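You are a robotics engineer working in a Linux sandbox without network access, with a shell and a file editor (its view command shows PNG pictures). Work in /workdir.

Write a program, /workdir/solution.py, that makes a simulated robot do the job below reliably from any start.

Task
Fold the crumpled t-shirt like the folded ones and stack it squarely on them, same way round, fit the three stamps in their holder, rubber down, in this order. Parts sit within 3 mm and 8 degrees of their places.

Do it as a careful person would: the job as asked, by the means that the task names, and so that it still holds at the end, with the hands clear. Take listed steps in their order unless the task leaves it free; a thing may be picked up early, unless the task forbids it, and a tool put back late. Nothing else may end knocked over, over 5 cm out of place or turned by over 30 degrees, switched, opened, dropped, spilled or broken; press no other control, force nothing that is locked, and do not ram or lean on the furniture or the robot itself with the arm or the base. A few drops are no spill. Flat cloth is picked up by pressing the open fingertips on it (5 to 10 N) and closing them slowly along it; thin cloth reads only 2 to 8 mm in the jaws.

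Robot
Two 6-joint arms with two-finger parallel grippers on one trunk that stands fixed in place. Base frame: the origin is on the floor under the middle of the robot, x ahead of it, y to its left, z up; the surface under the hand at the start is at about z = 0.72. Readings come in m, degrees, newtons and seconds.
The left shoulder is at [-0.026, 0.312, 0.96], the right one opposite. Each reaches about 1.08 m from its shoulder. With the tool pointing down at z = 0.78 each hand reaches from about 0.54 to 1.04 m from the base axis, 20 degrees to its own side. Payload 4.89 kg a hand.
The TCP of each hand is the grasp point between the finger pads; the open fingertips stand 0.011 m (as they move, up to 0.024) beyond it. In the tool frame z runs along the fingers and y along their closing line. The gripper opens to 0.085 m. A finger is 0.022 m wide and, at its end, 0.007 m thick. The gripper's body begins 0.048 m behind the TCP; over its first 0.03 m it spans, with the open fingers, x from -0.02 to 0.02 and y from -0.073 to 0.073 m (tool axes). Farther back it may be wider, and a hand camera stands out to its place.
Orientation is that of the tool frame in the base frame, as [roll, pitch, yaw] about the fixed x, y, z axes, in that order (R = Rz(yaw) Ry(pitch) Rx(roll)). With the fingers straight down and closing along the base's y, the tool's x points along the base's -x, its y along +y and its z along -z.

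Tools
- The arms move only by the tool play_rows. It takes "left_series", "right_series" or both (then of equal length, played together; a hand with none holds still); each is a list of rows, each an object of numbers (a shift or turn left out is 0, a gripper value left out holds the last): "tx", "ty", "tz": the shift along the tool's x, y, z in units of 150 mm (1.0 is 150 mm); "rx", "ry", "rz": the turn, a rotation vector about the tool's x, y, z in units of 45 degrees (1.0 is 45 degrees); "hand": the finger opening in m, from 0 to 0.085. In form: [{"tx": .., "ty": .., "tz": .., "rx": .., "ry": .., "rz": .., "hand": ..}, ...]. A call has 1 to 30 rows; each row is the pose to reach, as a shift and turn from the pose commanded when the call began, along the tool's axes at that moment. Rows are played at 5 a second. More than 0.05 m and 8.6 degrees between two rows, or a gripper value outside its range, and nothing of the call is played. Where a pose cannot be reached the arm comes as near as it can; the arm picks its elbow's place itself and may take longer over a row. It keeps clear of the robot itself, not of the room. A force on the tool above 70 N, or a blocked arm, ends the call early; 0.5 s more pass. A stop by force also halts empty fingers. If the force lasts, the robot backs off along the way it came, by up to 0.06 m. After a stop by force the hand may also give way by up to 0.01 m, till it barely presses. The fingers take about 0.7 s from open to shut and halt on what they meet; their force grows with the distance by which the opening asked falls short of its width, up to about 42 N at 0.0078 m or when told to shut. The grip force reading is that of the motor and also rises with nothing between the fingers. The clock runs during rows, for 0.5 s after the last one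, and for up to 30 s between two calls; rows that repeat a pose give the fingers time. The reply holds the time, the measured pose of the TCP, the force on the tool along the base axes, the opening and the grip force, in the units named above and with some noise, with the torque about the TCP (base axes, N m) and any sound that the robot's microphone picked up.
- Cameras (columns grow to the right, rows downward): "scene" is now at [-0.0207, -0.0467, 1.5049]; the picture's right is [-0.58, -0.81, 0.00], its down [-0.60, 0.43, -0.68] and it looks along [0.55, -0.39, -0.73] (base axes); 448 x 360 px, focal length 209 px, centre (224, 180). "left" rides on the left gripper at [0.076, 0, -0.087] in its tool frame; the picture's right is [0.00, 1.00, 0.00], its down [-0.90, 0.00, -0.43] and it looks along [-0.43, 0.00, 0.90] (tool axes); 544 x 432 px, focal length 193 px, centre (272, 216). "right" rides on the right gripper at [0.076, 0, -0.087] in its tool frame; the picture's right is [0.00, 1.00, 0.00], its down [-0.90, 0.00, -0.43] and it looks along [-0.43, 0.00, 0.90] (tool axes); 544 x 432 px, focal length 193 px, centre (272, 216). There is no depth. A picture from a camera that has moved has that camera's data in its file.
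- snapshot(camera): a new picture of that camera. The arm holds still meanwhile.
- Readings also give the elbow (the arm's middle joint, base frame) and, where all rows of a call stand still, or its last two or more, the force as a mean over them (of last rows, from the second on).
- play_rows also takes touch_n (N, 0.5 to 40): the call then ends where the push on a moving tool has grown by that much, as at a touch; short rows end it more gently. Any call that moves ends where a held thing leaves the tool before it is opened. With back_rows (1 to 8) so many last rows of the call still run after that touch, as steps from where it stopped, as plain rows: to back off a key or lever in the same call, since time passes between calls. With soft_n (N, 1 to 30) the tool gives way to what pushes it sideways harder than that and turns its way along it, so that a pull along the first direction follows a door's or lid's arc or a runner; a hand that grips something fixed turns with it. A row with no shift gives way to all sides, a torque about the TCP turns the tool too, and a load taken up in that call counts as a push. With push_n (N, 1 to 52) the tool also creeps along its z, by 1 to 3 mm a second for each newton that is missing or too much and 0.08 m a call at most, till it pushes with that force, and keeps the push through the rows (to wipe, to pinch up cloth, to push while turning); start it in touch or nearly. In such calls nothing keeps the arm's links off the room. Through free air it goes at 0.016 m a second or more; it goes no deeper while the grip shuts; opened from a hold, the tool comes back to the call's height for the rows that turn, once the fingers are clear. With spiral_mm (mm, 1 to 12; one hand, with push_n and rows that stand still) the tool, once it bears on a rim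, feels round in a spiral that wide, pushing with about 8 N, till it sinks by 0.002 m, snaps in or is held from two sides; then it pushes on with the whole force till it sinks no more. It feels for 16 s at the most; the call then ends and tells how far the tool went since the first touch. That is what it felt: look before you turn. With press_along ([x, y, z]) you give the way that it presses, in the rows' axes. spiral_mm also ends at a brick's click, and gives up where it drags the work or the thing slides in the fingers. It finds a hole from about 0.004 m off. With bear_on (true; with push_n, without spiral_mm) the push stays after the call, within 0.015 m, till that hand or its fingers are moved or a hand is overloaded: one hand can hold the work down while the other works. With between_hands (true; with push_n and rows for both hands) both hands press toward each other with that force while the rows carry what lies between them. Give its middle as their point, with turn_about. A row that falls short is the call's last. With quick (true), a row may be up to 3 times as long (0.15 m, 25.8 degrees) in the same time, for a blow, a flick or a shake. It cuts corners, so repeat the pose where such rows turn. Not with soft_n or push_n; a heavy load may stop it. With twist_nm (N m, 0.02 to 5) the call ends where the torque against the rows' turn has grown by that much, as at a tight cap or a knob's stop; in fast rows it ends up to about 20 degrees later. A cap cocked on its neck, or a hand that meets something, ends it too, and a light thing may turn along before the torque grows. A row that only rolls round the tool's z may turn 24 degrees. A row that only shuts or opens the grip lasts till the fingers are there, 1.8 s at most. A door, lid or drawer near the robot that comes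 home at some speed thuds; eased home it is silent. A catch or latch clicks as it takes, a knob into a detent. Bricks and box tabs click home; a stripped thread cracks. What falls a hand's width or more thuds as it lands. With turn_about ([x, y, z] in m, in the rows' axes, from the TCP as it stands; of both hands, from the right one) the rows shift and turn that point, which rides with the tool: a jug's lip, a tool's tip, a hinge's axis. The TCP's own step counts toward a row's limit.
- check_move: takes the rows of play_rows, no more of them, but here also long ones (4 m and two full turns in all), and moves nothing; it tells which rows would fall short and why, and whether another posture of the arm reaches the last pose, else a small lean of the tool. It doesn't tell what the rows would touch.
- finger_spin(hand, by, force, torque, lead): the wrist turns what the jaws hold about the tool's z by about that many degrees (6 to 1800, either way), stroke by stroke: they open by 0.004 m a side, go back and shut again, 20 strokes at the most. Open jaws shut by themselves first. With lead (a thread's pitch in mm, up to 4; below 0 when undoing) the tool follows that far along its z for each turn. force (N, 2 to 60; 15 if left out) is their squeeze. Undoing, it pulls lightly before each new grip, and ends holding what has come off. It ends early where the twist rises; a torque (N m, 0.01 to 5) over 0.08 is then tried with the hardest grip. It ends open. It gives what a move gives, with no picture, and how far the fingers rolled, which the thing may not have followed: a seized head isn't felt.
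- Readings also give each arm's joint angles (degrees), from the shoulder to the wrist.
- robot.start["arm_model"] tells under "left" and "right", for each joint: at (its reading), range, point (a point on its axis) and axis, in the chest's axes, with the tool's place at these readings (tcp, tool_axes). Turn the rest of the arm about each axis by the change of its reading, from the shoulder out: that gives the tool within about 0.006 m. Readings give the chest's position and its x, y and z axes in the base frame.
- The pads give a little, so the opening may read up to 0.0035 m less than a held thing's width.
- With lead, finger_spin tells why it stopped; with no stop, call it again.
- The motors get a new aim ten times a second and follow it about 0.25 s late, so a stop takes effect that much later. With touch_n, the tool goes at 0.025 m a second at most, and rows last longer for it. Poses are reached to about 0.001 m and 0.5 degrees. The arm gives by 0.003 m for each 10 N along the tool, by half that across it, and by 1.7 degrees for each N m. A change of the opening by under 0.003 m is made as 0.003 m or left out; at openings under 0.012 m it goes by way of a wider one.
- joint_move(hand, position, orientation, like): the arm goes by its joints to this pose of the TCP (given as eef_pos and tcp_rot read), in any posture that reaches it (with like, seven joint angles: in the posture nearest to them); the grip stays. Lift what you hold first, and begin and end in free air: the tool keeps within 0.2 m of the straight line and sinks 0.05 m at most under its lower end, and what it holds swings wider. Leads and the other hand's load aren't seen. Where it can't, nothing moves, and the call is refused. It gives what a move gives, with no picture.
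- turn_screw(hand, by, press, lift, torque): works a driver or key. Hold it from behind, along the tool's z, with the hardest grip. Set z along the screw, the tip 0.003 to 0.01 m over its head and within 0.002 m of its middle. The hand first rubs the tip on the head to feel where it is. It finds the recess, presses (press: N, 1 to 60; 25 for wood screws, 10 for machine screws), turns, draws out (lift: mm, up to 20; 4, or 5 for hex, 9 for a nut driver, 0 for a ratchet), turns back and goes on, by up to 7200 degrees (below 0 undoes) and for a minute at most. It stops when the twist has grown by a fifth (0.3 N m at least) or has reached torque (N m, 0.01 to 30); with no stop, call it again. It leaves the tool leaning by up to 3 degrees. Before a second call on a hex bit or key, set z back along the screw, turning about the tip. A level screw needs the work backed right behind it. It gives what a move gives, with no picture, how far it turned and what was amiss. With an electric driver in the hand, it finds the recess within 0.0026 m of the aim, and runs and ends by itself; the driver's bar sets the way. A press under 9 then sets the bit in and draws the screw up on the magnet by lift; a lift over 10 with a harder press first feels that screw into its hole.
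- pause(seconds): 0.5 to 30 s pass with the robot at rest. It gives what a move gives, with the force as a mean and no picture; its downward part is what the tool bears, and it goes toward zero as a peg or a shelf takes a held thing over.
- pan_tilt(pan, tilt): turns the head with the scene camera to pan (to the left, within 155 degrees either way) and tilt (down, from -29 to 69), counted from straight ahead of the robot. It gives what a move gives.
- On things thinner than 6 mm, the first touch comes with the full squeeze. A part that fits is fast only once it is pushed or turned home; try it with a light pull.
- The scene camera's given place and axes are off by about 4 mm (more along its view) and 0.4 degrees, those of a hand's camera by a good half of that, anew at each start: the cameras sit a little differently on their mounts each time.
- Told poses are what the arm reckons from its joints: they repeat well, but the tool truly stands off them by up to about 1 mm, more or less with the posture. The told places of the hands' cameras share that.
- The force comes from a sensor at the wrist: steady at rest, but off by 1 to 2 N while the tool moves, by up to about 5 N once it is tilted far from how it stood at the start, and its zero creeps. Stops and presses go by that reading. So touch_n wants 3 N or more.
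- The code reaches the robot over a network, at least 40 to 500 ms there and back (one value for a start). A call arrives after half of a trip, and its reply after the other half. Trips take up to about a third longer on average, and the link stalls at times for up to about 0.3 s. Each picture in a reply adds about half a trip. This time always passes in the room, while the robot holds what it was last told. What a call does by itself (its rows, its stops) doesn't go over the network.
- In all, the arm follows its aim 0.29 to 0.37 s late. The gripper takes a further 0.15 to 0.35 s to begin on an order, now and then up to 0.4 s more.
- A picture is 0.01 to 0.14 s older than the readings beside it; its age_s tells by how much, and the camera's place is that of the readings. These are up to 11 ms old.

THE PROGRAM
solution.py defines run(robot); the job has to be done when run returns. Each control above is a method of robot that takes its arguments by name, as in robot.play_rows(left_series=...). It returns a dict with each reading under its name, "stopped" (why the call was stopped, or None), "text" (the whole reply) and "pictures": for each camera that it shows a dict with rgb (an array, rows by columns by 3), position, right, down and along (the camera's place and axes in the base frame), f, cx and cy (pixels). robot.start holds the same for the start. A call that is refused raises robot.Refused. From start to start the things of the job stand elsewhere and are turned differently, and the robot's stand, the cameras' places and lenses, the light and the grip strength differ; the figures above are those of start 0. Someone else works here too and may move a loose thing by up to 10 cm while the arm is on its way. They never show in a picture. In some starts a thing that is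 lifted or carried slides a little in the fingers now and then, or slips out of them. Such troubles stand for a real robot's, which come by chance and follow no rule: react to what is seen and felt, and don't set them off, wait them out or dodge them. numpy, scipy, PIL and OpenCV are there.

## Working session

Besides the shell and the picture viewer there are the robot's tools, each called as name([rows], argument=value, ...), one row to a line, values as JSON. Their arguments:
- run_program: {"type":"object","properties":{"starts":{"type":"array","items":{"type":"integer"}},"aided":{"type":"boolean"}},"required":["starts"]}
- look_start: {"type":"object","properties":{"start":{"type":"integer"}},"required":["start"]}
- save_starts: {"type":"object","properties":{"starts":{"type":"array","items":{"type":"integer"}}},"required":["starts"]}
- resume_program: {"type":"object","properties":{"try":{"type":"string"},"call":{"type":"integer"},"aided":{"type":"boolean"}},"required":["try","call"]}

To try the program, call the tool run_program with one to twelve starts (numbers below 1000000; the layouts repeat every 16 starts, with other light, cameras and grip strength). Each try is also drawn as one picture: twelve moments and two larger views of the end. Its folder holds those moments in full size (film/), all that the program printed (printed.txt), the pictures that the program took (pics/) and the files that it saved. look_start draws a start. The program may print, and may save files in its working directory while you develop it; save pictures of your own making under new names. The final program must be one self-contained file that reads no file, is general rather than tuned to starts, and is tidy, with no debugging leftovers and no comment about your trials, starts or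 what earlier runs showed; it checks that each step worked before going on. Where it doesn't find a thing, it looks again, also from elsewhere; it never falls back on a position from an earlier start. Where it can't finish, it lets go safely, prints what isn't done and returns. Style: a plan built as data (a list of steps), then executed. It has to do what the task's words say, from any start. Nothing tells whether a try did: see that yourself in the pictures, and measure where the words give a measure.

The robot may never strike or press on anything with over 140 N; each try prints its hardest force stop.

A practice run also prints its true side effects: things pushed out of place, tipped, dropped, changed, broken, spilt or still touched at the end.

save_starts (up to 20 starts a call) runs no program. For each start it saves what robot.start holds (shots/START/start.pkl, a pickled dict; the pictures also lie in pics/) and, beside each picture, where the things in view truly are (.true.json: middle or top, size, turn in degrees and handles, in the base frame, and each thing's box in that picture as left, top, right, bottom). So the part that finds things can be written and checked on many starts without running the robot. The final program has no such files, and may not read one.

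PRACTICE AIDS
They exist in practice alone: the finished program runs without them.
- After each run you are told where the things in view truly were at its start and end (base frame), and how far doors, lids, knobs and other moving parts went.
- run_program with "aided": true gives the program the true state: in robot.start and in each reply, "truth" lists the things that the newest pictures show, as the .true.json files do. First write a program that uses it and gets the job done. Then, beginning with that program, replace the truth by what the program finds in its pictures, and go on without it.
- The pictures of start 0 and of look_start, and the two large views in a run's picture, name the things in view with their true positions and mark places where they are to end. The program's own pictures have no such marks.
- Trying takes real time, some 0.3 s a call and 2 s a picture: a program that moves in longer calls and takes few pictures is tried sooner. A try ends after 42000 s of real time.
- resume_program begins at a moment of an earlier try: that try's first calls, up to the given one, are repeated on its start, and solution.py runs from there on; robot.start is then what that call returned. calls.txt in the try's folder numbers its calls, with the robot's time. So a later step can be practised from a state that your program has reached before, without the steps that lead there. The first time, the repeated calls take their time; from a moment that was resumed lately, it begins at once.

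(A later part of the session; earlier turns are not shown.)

View /workdir/tmp/a.png

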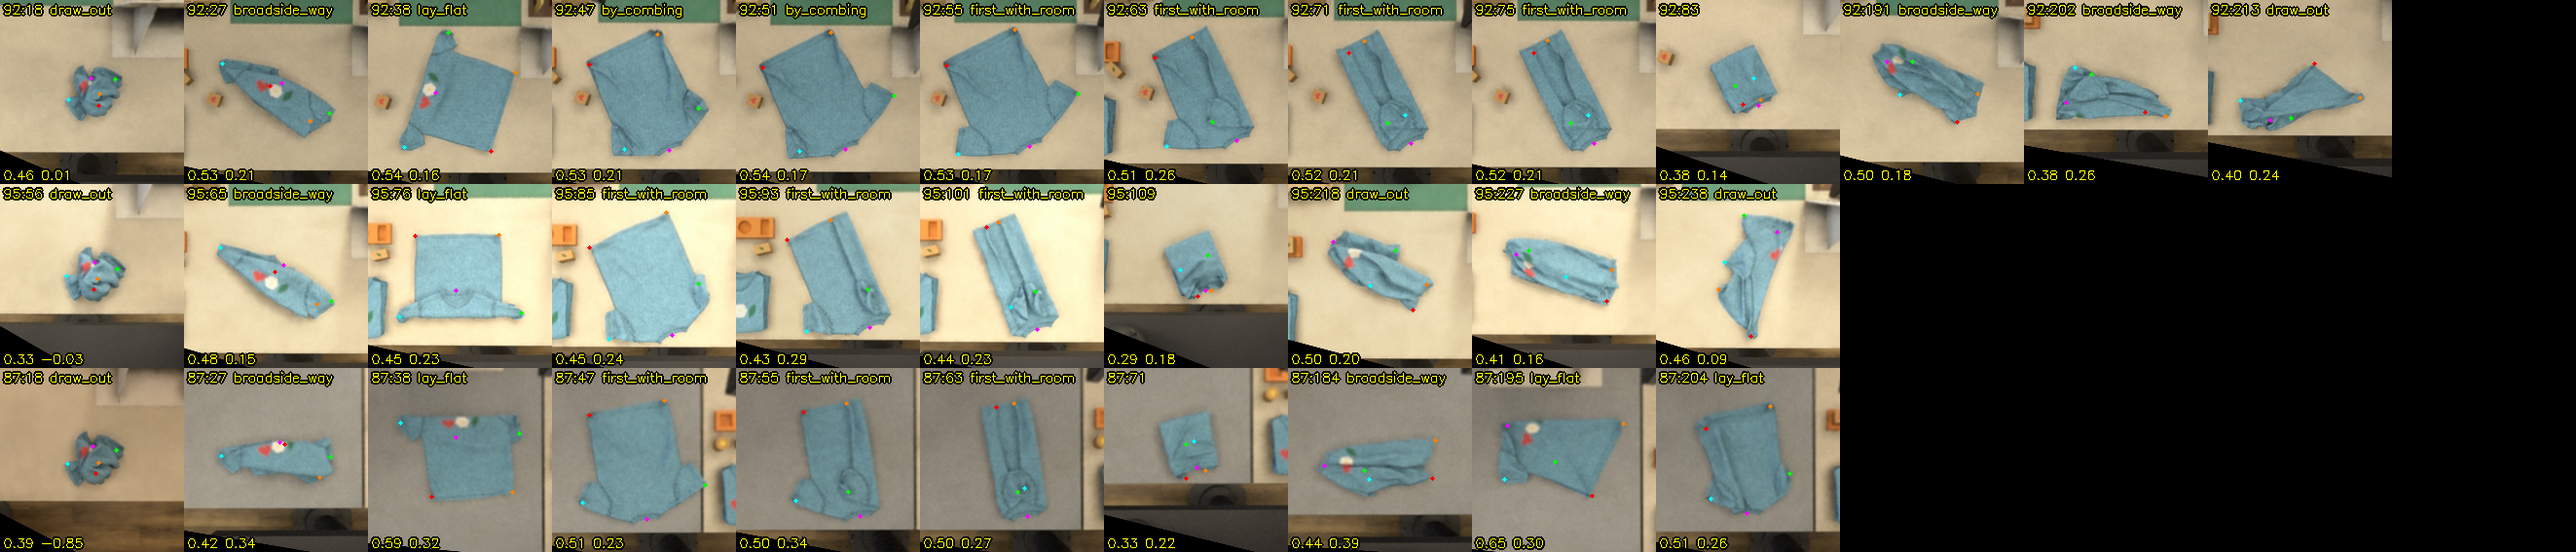

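```bash
cd /workdir; awk '$1>=126 && $1<=158' runs/027_start105/log.txt | grep -v '#' | cut -c1-200; A=117 B=158 N=6 K=.0016 python dev/seq.py 27 105 >/dev/null && cp tmp/a.png tmp/m0.png; A=90 B=131 N=6 K=.0016 python dev/seq.py 27 93 && cp tmp/a.png tmp/m1.png && python -c "
import cv2,numpy as np
a=[cv2.imread('/workdir/tmp/m%d.png'%i) for i in (0,1)]; cv2.imwrite('/workdir/tmp/a.png',np.vstack(a))" && echo ok
```

```text
126 snap left find_shirt-look 0.96 0.75
127 pinch left=17 right=17 real 43 t 367.0  l [0.653, 0.2031, 0.7964] F[0.1, 0.5, -0.2] g0.0404/0.1 r [0.4948, -0.02, 0.7962] F[0.1, 0.0, 0.7] g0.04/0.0
128 pinch left=4 right=4 real 23 t 368.5  l [0.6539, 0.201, 0.747] F[-0.3, 0.9, 0.0] g0.0404/0.2 r [0.4964, -0.0201, 0.7488] F[-0.2, -0.8, 4.4] g0.04/0.1
129 snap right pinch-check_cloth_unmoved 0.96 0.742
130 pinch left=8 right=8 push_=6 real 88 t 371.9  l [0.6386, 0.2138, 0.7459] F[-1.5, 1.2, 9.6] g0.0036/10.3 r [0.4804, -0.0072, 0.7493] F[0.6, -1.0, 5.5] g0.0056/5.6
131 fold_over left=5 right=5 real 50 t 373.8  l [0.5694, 0.2689, 0.7578] F[0.8, -1.0, 0.9] g0.0032/8.4 r [0.3967, 0.059, 0.7591] F[-0.9, 1.3, -0.2] g0.0056/4.7
132 release left=5 right=5 real 62 t 376.3  l [0.553, 0.2814, 0.8426] F[0.8, -1.3, 0.6] g0.0293/0.1 r [0.3805, 0.0712, 0.8441] F[-0.5, 0.6, -1.3] g0.0316/0.1
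133 look left=16 right=16 real 11 t 380.3  l [0.4177, 0.1432, 1.2574] F[0.3, 0.6, -0.7] g0.0848/0.1 r [0.0209, -0.7708, 1.198] F[-0.1, 0.4, 0.7] g0.0316/0.1
134 snap left find_shirt-look 0.75 0.767
135 pinch left=16 right=16 real 27 t 390.2  l [0.0179, 0.7687, 1.2014] F[0.5, -0.1, -0.5] g0.0848/0.1 r [0.2335, 0.1955, 0.795] F[-0.2, -0.9, -0.5] g0.0404/0.0
136 pinch right=4 real 15 t 391.7  r [0.2336, 0.1972, 0.7475] F[-0.8, -0.7, 2.2] g0.0408/0.3
137 snap right pinch-check_cloth_unmoved 0.75 0.767
138 pinch right=8 push_=6 real 98 t 395.7  r [0.2487, 0.1855, 0.7479] F[-1.1, -0.5, 6.1] g0.0036/13.7
139 fold_over right=6 real 53 t 397.6  r [0.3595, 0.1001, 0.7593] F[-1.4, -1.2, -0.8] g0.0032/13.5
140 release right=5 real 41 t 399.9  r [0.3752, 0.1087, 0.8455] F[-1.6, -0.6, -1.1] g0.0293/0.0
141 look left=17 right=17 real 12 t 404.1  l [0.3898, 0.17, 1.2576] F[1.2, 0.5, 0.3] g0.0848/0.0 r [0.0198, -0.7698, 1.1996] F[-0.5, 0.2, 0.6] g0.0293/0.0
142 snap left find_shirt-look 0.55 0.767
143 pinch left=7 right=7 real 10 t 407.8  l [0.4356, 0.3607, 0.7964] F[-0.3, 0.6, -0.5] g0.0396/0.0 r [0.0206, -0.7706, 1.2002] F[0.1, 0.5, 0.1] g0.0293/0.1
144 pinch left=4 real 18 t 409.4  l [0.4348, 0.3629, 0.7474] F[0.3, 0.4, 0.1] g0.0396/0.0
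145 snap left pinch-check_cloth_unmoved 0.56 0.767
146 pinch left=8 push_=6 real 78 t 413.0  l [0.4512, 0.3509, 0.7463] F[0.5, -0.2, 4.5] g0.0036/15.6
147 fold_over left=3 real 49 t 415.2  l [0.4867, 0.3222, 0.7572] F[0.2, 2.7, 0.0] g0.0036/14.9
148 release left=5 real 49 t 418.5  l [0.5035, 0.3087, 0.8428] F[-0.5, 2.9, -0.3] g0.0295/0.1
149 look left=7 right=7 real 5 t 420.7  l [0.4247, 0.153, 1.2574] F[0.9, 0.1, -1.1] g0.0852/0.0 r [0.0208, -0.7705, 1.1992] F[-0.5, -0.5, 0.9] g0.0293/0.1
150 snap left find_shirt-look 0.53 0.767
151 pinch left=20 right=20 real 18 t 427.8  l [0.4875, 0.3401, 0.795] F[0.5, 0.3, -0.4] g0.0504/0.2 r [0.5995, 0.2574, 0.7942] F[0.3, -0.5, 0.7] g0.0504/0.0
152 pinch left=4 right=4 real 23 t 429.6  l [0.4911, 0.3415, 0.7457] F[0.8, 0.2, 2.0] g0.0504/0.1 r [0.5972, 0.2596, 0.7464] F[0.0, -0.4, 1.4] g0.0504/0.0
153 snap right pinch-check_cloth_unmoved 0.54 0.767
154 pinch left=8 right=8 push_=6 real 80 t 433.0  l [0.475, 0.3214, 0.7483] F[0.1, 0.3, 8.9] g0.0053/29.7 r [0.5822, 0.2401, 0.7478] F[-0.8, -0.1, 5.5] g0.0048/43.8
155 fold_over left=13 right=13 real 111 t 436.4  l [0.2567, 0.055, 0.7618] F[1.8, 1.1, 1.8] g0.0048/29.3 r [0.3694, -0.0362, 0.7631] F[-0.1, 0.8, 1.8] g0.0048/43.9
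156 release left=6 right=6 real 60 t 438.9  l [0.2368, 0.0365, 0.8508] F[1.7, 0.1, 0.2] g0.0307/0.0 r [0.3558, -0.0606, 0.8515] F[0.9, 0.5, 1.1] g0.0307/0.1
157 look left=15 right=15 real 12 t 442.7  l [0.3539, 0.0603, 1.257] F[0.4, 0.3, -0.7] g0.0852/0.0 r [0.0173, -0.7664, 1.2021] F[0.4, 0.1, 0.0] g0.0307/0.1
158 snap left find_shirt-look 0.28 0.758Traceback (most recent call last):
  File "<string>", line 3, in <module>
    a=[cv2.imread('/workdir/tmp/m%d.png'%i) for i in (0,1)]; cv2.imwrite('/workdir/tmp/a.png',np.vstack(a))
                                                                                              ~~~~~~~~~^^^
    return _nx.concatenate(arrs, 0, dtype=dtype, casting=casting)
           ~~~~~~~~~~~~~~~^^^^^^^^^^^^^^^^^^^^^^^^^^^^^^^^^^^^^^^
ValueError: all the input array dimensions except for the concatenation axis must match exactly, but along dimension 1, the array at index 0 has size 2550 and the array at index 1 has size 2556
```

```bash
cd /workdir; python -c "
import cv2,numpy as np
a=[cv2.imread('/workdir/tmp/m%d.png'%i)[:,:2550] for i in (0,1)]; cv2.imwrite('/workdir/tmp/a.png',np.vstack(a))" && echo ok
```

```text
ok
```

View /workdir/tmp/a.png

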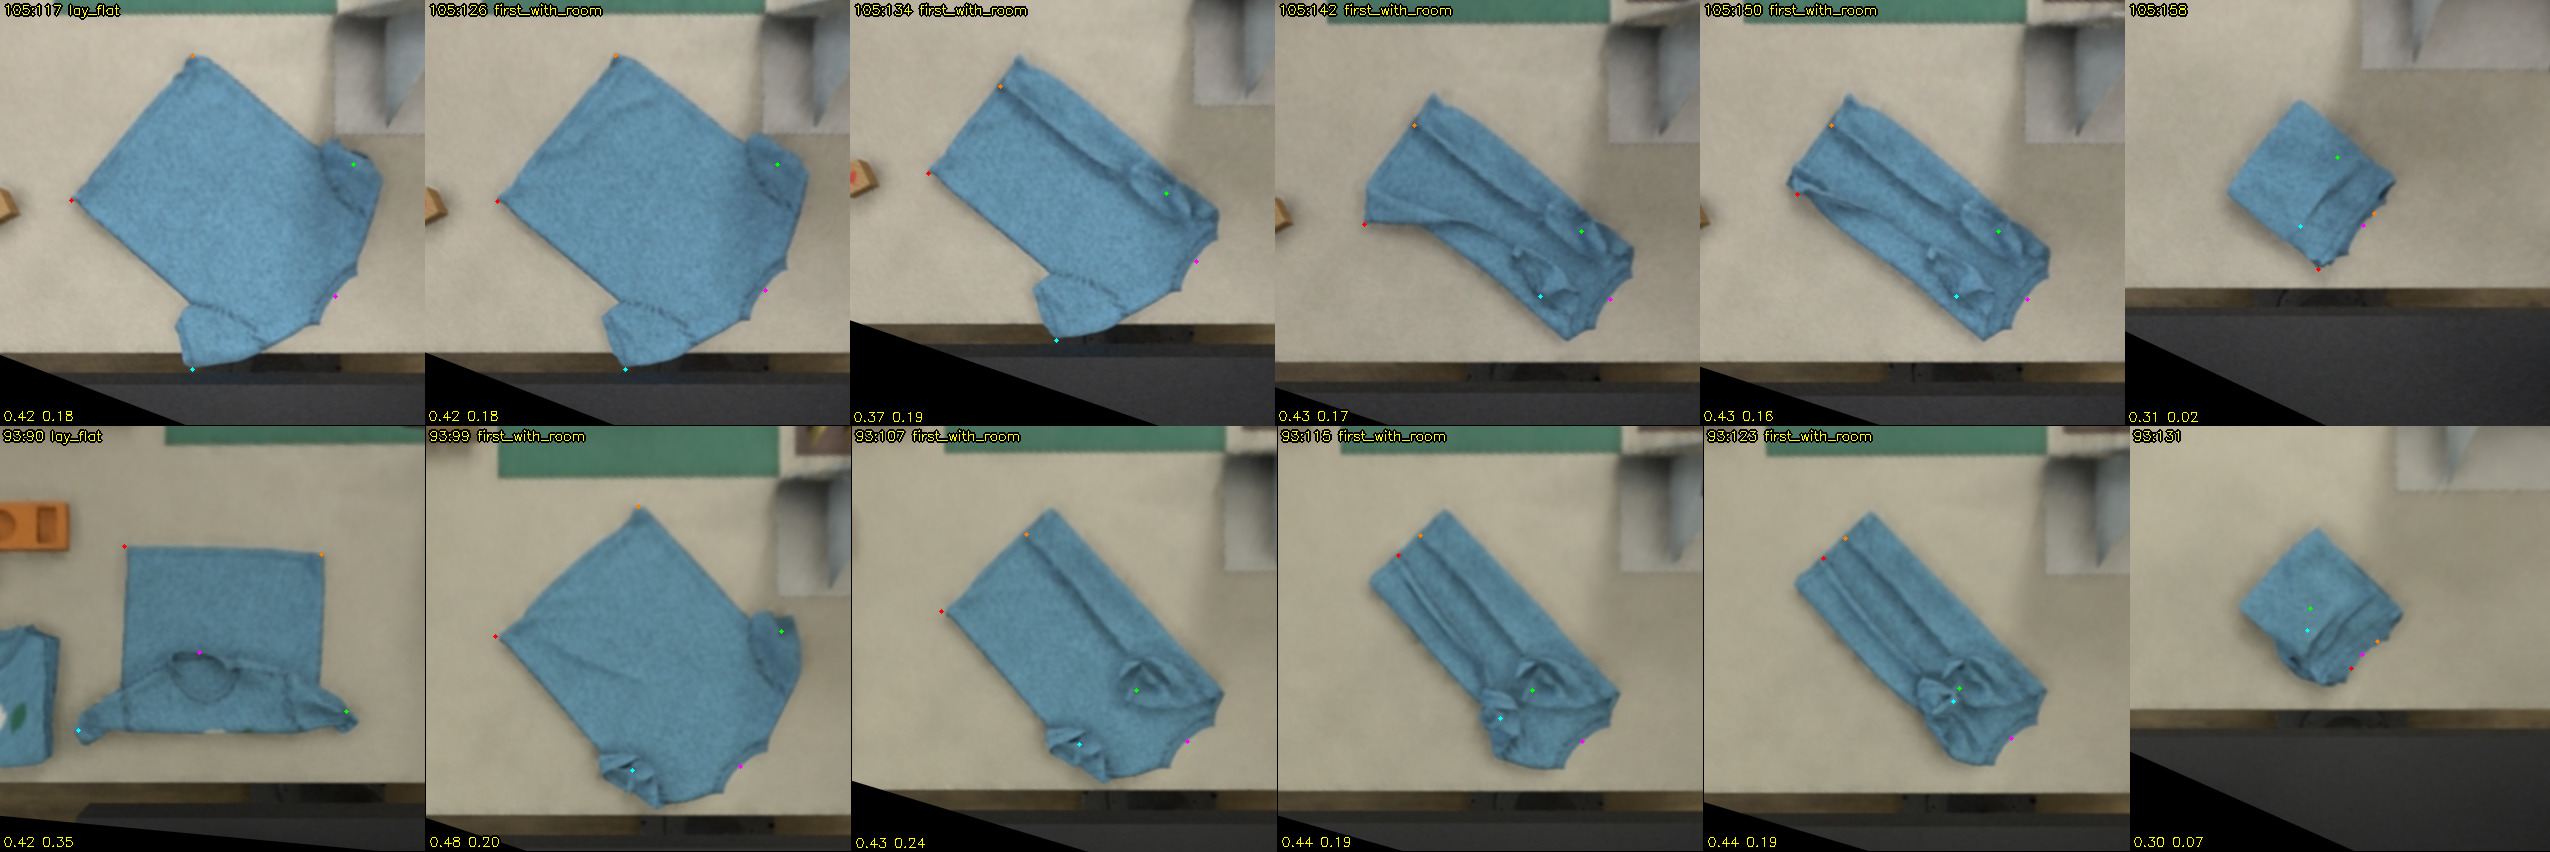

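```bash
cd /workdir; cat dev/flat.py; grep -l by_combing runs/0*/log.txt | tr '\n' ' '
```

```text
# flat.py run:start...: the looks in which the shirt lay on its face, in its own frame
exec(open('/workdir/dev/lib.py').read())
import re
class G2:
    def __init__(s,pl,lo,hi,c): g=Grid(lo,hi,c); s.own=g; s.points=placed(g.points,pl); s.cell=c
ims=[]
for d in sorted(sum((glob.glob('/workdir/runs/%03d_start%s'%(int(r.split(':')[0]),r.split(':')[1] if ':' in r else '*')) for r in sys.argv[1:]),[])):
    if not os.path.exists(d+'/log.txt'): continue
    lg=open(d+'/log.txt').read().split('\n')
    for f in sorted(glob.glob(d+'/s*find_shirt*png')):
        n=int(os.path.basename(f)[1:4]); i=next(k for k,l in enumerate(lg) if l.startswith('%d snap'%n)); blk=[]
        for l in lg[i+1:]:
            if l[:1].isdigit(): break
            blk.append(l)
        m=[l for l in blk if 'back_of find' in l]
        if not m or not any('spread_shirt folding' in l for l in blk): continue
        if not os.environ.get('ALL') and not any('shirt_as' in l for l in blk): continue
        pl=vec(*map(float,re.search(r'\] \S+ \[([^\]]*)\]',m[0])[1].split())); p=load(f); c0=placed(vec(-.2,0),pl)
        v=View(p,Grid(c0-.32,c0+.32,.002),.728,.085); c=Cloth(v); fit=Fit(c,BODY,pl); o=unplaced(c.outline,fit.place)
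        L=[o[abs(o[:,1]-y)<.02,0] for y in (-.1,-.05,.05,.1)]; hem=[x.min() for x in L]; top=o[abs(o[:,1])<.07,0].max()
        own=unplaced(p['own'][:,:2],fit.place)
        print(d[-11:],n,'len',(top-np.array(hem)).round(3),'bend %.3f'%fit.bend(),'cre %.3f %.3f'%(c.creased(fit.place,vec(-.39,-.1),vec(-.06,.1)),c.creased(fit.place,vec(np.max(hem)+.018,-.115),vec(np.max(hem)+.06,.115))),'true hem',(top-own[:2,0]).round(3),'smooth',is_smooth(c,fit))
        g=G2(fit.place,(-.47,-.25),(.03,.25),.002); im=up(View(p,g,.728).rgb); dots(im,g.own,FLAT[0][::2],(255,255,0),1,0); dots(im,g.own,own,(255,0,0),1,2)
        ims.append(label(im,d[-10:]+':%d'%n))
save(ims,int(os.environ.get('N',8)))
runs/020_start48/log.txt runs/020_start50/log.txt runs/020_start53/log.txt runs/020_start62/log.txt runs/021_start38/log.txt runs/021_start63/log.txt runs/022_start70/log.txt runs/022_start73/log.txt runs/026_start84/log.txt runs/026_start86/log.txt runs/027_start102/log.txt runs/027_start92/log.txt 
```

```bash
cd /workdir; ls; wc -l src/*
```

```text
dev
pics
runs
shots
solution.py
src
start0
tmp
   320 src/a_base.py
   147 src/b_see.py
    95 src/c_parts.py
   178 src/c_shirt.py
   102 src/d_room.py
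   242 src/e_ways.py
   133 src/f_worker.py
   109 src/g_find.py
   281 src/h_spread.py
   258 src/i_fold.py
   127 src/j_stamps.py
    46 src/k_plan.py
  2038 total
```

```bash
cd /workdir; cat src/i_fold.py
```

```text
# ---------------------------------------------------------------- steps: folding and stacking

FOLDING_ROOM = mirrored([(0.015, 0.07), (-0.1, 0.22), (-0.19, 0.195), (-0.2, 0.155), (-0.435, 0.15), (-0.45, 0.08)])
SleeveHold = namedtuple("SleeveHold", "down depth worth")
SLEEVE_HOLDS = (SleeveHold(0.0, PINCH_DEPTH, 0.03), SleeveHold(0.04, PINCH_DEPTH, 0.018), SleeveHold(0.015, 0.065, 0.015))
CROSS_FOLD_X = -0.216
CrossHold = namedtuple("CrossHold", "offsets lean worth")
CROSS_HOLDS = (CrossHold((0.068, -0.068), 0, AMPLE), CrossHold((0.076, -0.076), 0, 0.02),
               CrossHold((0.068, -0.068), 15, 0.015), CrossHold((0.068, -0.068), -15, 0.015))
ONE_HANDED = CrossHold((0,), 0, HARDLY)
CROSS_DEPTH, CROSS_SPAN, CROSS_ARC = 0.04, 0.05, 0.35
CARRY_Y, HANGING_LENGTH, LAY_X, TWIST_LEVER = 0.075, 0.187, -0.198, 0.018
PAT_SPOTS = np.array([(-0.18, 0), (-0.125, 0), (-0.07, 0)])


def fold_track(start, end, rest, lean=30, arc=0.4):
    """From a pinch in an arc over to the end, the fingers leaning back onto the fold."""
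    over, t = end - start[:2], np.linspace(0.25, 1, 4)
    turn = 2 * wrap(bearing(over) - bearing(start[4:]))
    heights = 0.004 + (rest - 0.004) * t + arc * norm(over) * np.sin(np.pi * t)
    return np.vstack([start, pose(start[:2] + np.outer(1 - np.cos(np.pi * t), over / 2), TABLE_Z + heights,
                                  start[3] + turn * t, np.outer(-lean * t, unit(over)))])


def side_tracks(outline, side, hold=SLEEVE_HOLDS[0]):
    """Tracks that fold in the sleeve and the hem's corner where these stand out on this side, the longer first."""
    x, y = outline[:, 0], side * outline[:, 1]
    line = np.interp(x, *np.transpose(FOLDED_SIDE[:-3:-1]))
    tracks = []
    for beyond in sorted((np.where(zone, y - line, -1) for zone in (x > -0.25, x < -0.38)), key=np.max, reverse=True):
        if beyond.max() > 0.019:
            edge_x = x[beyond > beyond.max() - 0.02].mean()
            down, depth, _ = hold if edge_x > -0.25 else SLEEVE_HOLDS[0]
            i = np.argmax(beyond - 10 * abs(x - edge_x + down) - (beyond < beyond.max() - 0.035))
            start = pinch_pose(outline[i], vec(0, -side), min(depth, 0.005 + beyond[i] / 2))
            end_y = min(2 * line[i] - side * start[1] + 0.004, side * start[1] - 0.03)
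            tracks.append(fold_track(start, vec(min(x[i], -0.1), side * end_y), 0.018))
    return tracks


def end_edge(outline, y, end):
    """The point of an outline's collar end (1) or hem end (-1) that lies so far from its middle line."""
    return outline[np.argmin(abs(outline[:, 1] - y) + (end * outline[:, 0] < (end * outline[:, 0]).max() - 0.06))]


def cross_tracks(outline, hold):
    """Tracks that fold the hem end over the collar end."""
    tracks = []
    for y in hold.offsets:
        start = pinch_pose(end_edge(outline, y, -1), vec(1, 0), CROSS_DEPTH)
        tracks.append(fold_track(start, vec(2 * CROSS_FOLD_X - start[0] - 0.004, 1.04 * start[1]), 0.021, 15, CROSS_ARC))
        tracks[-1][1:, 5] += hold.lean * vec(0.5, 1, 1, 1) - 6 * np.sign(y)
    return tracks


def lifting_tracks(outline):
    """Tracks that lift the folded shirt by the two corners of its fold."""
    starts = [pinch_pose(end_edge(outline, y, -1), vec(1, 0)) for y in (CARRY_Y, -CARRY_Y)]
    return [[start, pose(start[:2] + (0.1, 0), PILE_Z + HANGING_LENGTH + 0.04, start[3])] for start in starts]


def stacking_tracks(drag, short):
    """Tracks, in the pile's frame, that lay the hanging shirt down from the collar to the fold, the other side up."""
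    return [lay_track(vec(LAY_X + short, y), 90, vec(-1, 0), HANGING_LENGTH, 20, 0.022, drag - short, PILE_Z)
            for y in (-CARRY_Y, CARRY_Y)]


def folding_margins(room, places, outline):
    """The margins for all folds at each place; one hand will do for the sides, but two are better."""
    def margins(*tracks, most=AMPLE):
        return np.minimum(margins_of(room, tracks_at(tracks, places)), most)

    found = [np.max([margins(*cross_tracks(STRIP[0], hold), most=hold.worth) for hold in CROSS_HOLDS], 0)]
    for side in (1, -1):
        if tracks := side_tracks(outline, side):
            first = np.max([margins(side_tracks(outline, side, hold)[0], most=hold.worth) for hold in SLEEVE_HOLDS], 0)
            found.append(np.maximum(margins(*tracks), np.min([first, *map(margins, tracks[1:])], 0)))
    return np.min(found, 0)


def places_to_fold(room, pile):
    """The best places for the flat shirt, and their margins; the best of a first choice are tried a little displaced."""
    def laying(places):
        turning = 0.001 * (100 - abs(wrap(places[:, 2] + 180 - pile[2])))
        arms = margins_of(room, tracks_at(flat_tracks(HEM_HOLD, True), places))
        return soft_least(room.margins(FOLDING_ROOM, places) + 0.012, turning, arms)

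    def all_steps(places):
        lifting = margins_of(room, tracks_at(lifting_tracks(DOUBLED[0]), places))
        return soft_least(laying(places), folding_margins(room, places, FLAT[0]) - 0.005, lifting)

    places, _ = room.places(FOLDING_ROOM, 2000, pile[2] + np.arange(80, 281, 10))
    places = places[varied(places, laying(places), 330)]
    fitness = all_steps(places)
    for _ in range(2):
        near = places[varied(places, fitness, 12)].repeat(8, 0) + room.chance.normal(0, (0.012, 0.016, 3), (96, 3))
        places, fitness = np.vstack([places, near]), np.append(fitness, all_steps(near))
    good = fitting(fitness + 0.005)
    good = good[varied(places[good], fitness[good], 100)]
    return places[good], fitness[good]


def shirt_as(work, shapes, anchor):
    """The shirt's place by the anchor, and its outline in its own frame; it has to have one of these shapes."""
    cloth = find_shirt(work)
    fits = [cloth.find(shape, work.shirt_angle + np.arange(-20, 21, 5)) for shape in shapes] if cloth else []
    fit = max(fits, key=lambda fit: fit.share, default=None)
    if not fit or fit.share < 0.6:
        raise Spoilt("the shirt has lost its shape")
    place = Fit(cloth, anchor, fit.place).place
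    work.shirt_angle = place[2]
    return place, unplaced(cloth.outline, place)


def first_with_room(work, place, choices):
    """The way along the first of these sets of tracks for which the arms have room, or else the roomiest."""
    ways = []
    for tracks in choices:
        ways.append(best_way(work.room, tracks_at(tracks, place)))
        if ways[-1].margin > 0.005 * work.setbacks:
            break
    return max(ways, key=lambda way: way.margin)


def fold_over(work, way, span=0.04, sweep=0.0):
    if way.margin < HARDLY:
        raise Spoilt("the shirt lies out of reach")
    work.pinch(way, span)
    work.move(*legs_of(way.poses, GENTLE))
    work.release(sweep=sweep)


def fold_side(work, side):
    """Folds one side in, and again whatever of it still stands out."""
    for folds_left in range(4, -1, -1):
        place, outline = shirt_as(work, STAGES[side], FAR_SIDE[side])
        choices = [side_tracks(outline, side, hold) for hold in SLEEVE_HOLDS]
        if not choices[0]:
            return
        if folds_left:
            fold_over(work, first_with_room(work, place, (tracks[:count] for tracks in choices for count in (2, 1))))
    raise Spoilt("a side of the shirt still stands out")


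def fold_across(work):
    """Folds the hem end over the collar end; the print stays underneath."""
    if packet_on_table(work):
        return
    place, outline = shirt_as(work, [STRIP], STRIP)
    way = first_with_room(work, place, (cross_tracks(outline, hold) for hold in CROSS_HOLDS))
    if way.margin < HARDLY + 0.008 * work.setbacks:
        way = first_with_room(work, place, [cross_tracks(outline, ONE_HANDED)])
    fold_over(work, way, CROSS_SPAN, 0.05)
    work.shirt_near = placed(PACKET_MIDDLE, place)
    if not packet_on_table(work):
        raise Spoilt("the folded shirt is not neat")


def neat(cloth, fit):
    return fit if fit and fit.share > 0.8 and 0.03 < cloth.area < 0.047 else None


def packet_on_table(work):
    """The fit of the shirt if it lies neatly folded on the table with its print down, else None."""
    cloth = find_shirt(work)
    return cloth and not cloth.print and neat(cloth, cloth.find(DOUBLED, work.shirt_angle + np.arange(-20, 21, 5)))


def with_twist_allowed_for(poses, pile):
    """A hand that leans sideways wrings its corner shorter; it is held lower, and stops sooner, by as much."""
    stations, sideways = np.arange(len(poses)) / BETWEEN, dot(poses[:, 4:], heading(poses[:, 3]))
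    shorter = TWIST_LEVER * abs(np.sin(np.radians(sideways[2 * BETWEEN:].mean() - sideways[0, 0])))
    lower, sooner = np.interp(stations, (1, 2, 3, 5), (0, 1, 1, 0)), np.interp(stations, (3, 5), (0, 1))
    return poses + shorter * pose(np.outer(sooner, heading(pile[2])), -lower)


def stacking_way(work, lift):
    """The way onto the pile; where room is tight, the shirt is drawn less far along it."""
    ways = []
    for drag, short in ((0.02, 0), (0, 0), (0, 0.01), (-0.02, 0)):
        poses = leaning_poses(work.room, chained(lift, tracks_at(stacking_tracks(drag, short), work.pile)))
        poses, _ = eased(work.room, {hand: with_twist_allowed_for(p, work.pile) for hand, p in poses.items()}, 5)
        ways.append(Way(poses, margin_along(work.room, poses)))
        if ways[-1].margin > 0.005 * work.setbacks:
            break
    return max(ways, key=lambda way: way.margin)


def stack_shirt(work):
    """Lifts the folded shirt with both hands and lays it on the pile, print up."""
    cloth = find_shirt(work)
    if not cloth:
        return
    packet = packet_on_table(work)
    if not packet:
        raise Spoilt("the shirt has come unfolded")
    work.pile = find_pile(work, placed(PACKET_MIDDLE, work.pile))
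    place = Fit(cloth, FOLD_END, packet.place).place
    way = stacking_way(work, tracks_at(lifting_tracks(unplaced(cloth.outline, place)), place))
    if way.margin < HARDLY:
        raise Spoilt("the folded shirt lies out of reach")
    work.pinch(way, CROSS_SPAN)
    work.carry(*legs_of(way.poses, GENTLE, 0, 1), *legs_of(way.poses, 0.3, 1, 2))
    work.carry(*legs_of(way.poses, 0.15, 2))
    work.release(sweep=0.04)
    work.move(*legs_of({hand: p[4 * BETWEEN + 1::-1] for hand, p in way.poses.items()}, BRISK, 0, 3))


def stack_seen(work):
    return Cloth(work.look(placed(PACKET_MIDDLE, work.pile), 0.33, PILE_Z + 0.02, 0.3, 0.0015))


def stacked(work):
    """The shirt on the pile, and its place; it has to lie there folded, print up."""
    cloth = stack_seen(work)
    fit = neat(cloth, cloth.packet())
    if not fit or abs(wrap(fit.place[2] - work.pile[2])) > 20:
        raise Spoilt("the shirt has come unfolded on the pile")
    return cloth, fit.place


def square_up(work):
    """Where the collar lies off the pile's middle, draws a shoulder outwards; the cloth springs back a little."""
    for _ in range(2):
        cloth, place = stacked(work)
        aside = unplaced(place[:2], work.pile)[1]
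        outwards = vec(0, -np.sign(aside))
        start = pinch_pose(vec(-0.06, 0) + 0.088 * outwards, -outwards, z=PILE_Z + 0.004)
        track = [start, raised(start, 0.014), start + pose((0.7 * abs(aside) + 0.007) * outwards, 0.016)]
        way = best_way(work.room, tracks_at([track], place))
        if abs(aside) < 0.015 or way.margin < BARELY:
            return
        work.cloth = cloth
        work.pinch(way, CROSS_SPAN)
        work.move(*legs_of(way.poses, 0.06))
        work.release(sweep=0.035)


def pat_down(work):
    """Pats the shirt on the pile flat, first along its middle and then to both sides of it."""
    pats = list(itertools.product((0.03, 0.08), PAT_SPOTS))
    track = [pose(spot, PILE_Z + height + fingertip(gap) - fingertip(0))
             for gap, spot in pats for height in (0.072, 0.032, 0.012, 0.072)]
    way = best_way(work.room, tracks_at([track[-1], *track], work.pile))
    work.travel({hand: poses[0] for hand, poses in way.poses.items()})
    for i, (gap, _) in enumerate(pats):
        work.move(*(leg for k, speed in enumerate((GENTLE, 0.12, 0.05, GENTLE), 4 * i)
                    for leg in legs_of(way.poses, speed, k, k + 1, dict.fromkeys(way.poses, gap))))


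def check_stack(work):
    cloth, place = stacked(work)
    if from_pile(work, cloth.outline).max() > 0.025 or abs(wrap(place[2] - work.pile[2])) > 8:
        raise Spoilt("the shirt does not lie squarely on the pile")
    if from_packet(place, cloth.outline).max() > 0.018:
        raise Spoilt("a part of the shirt sticks out")
```

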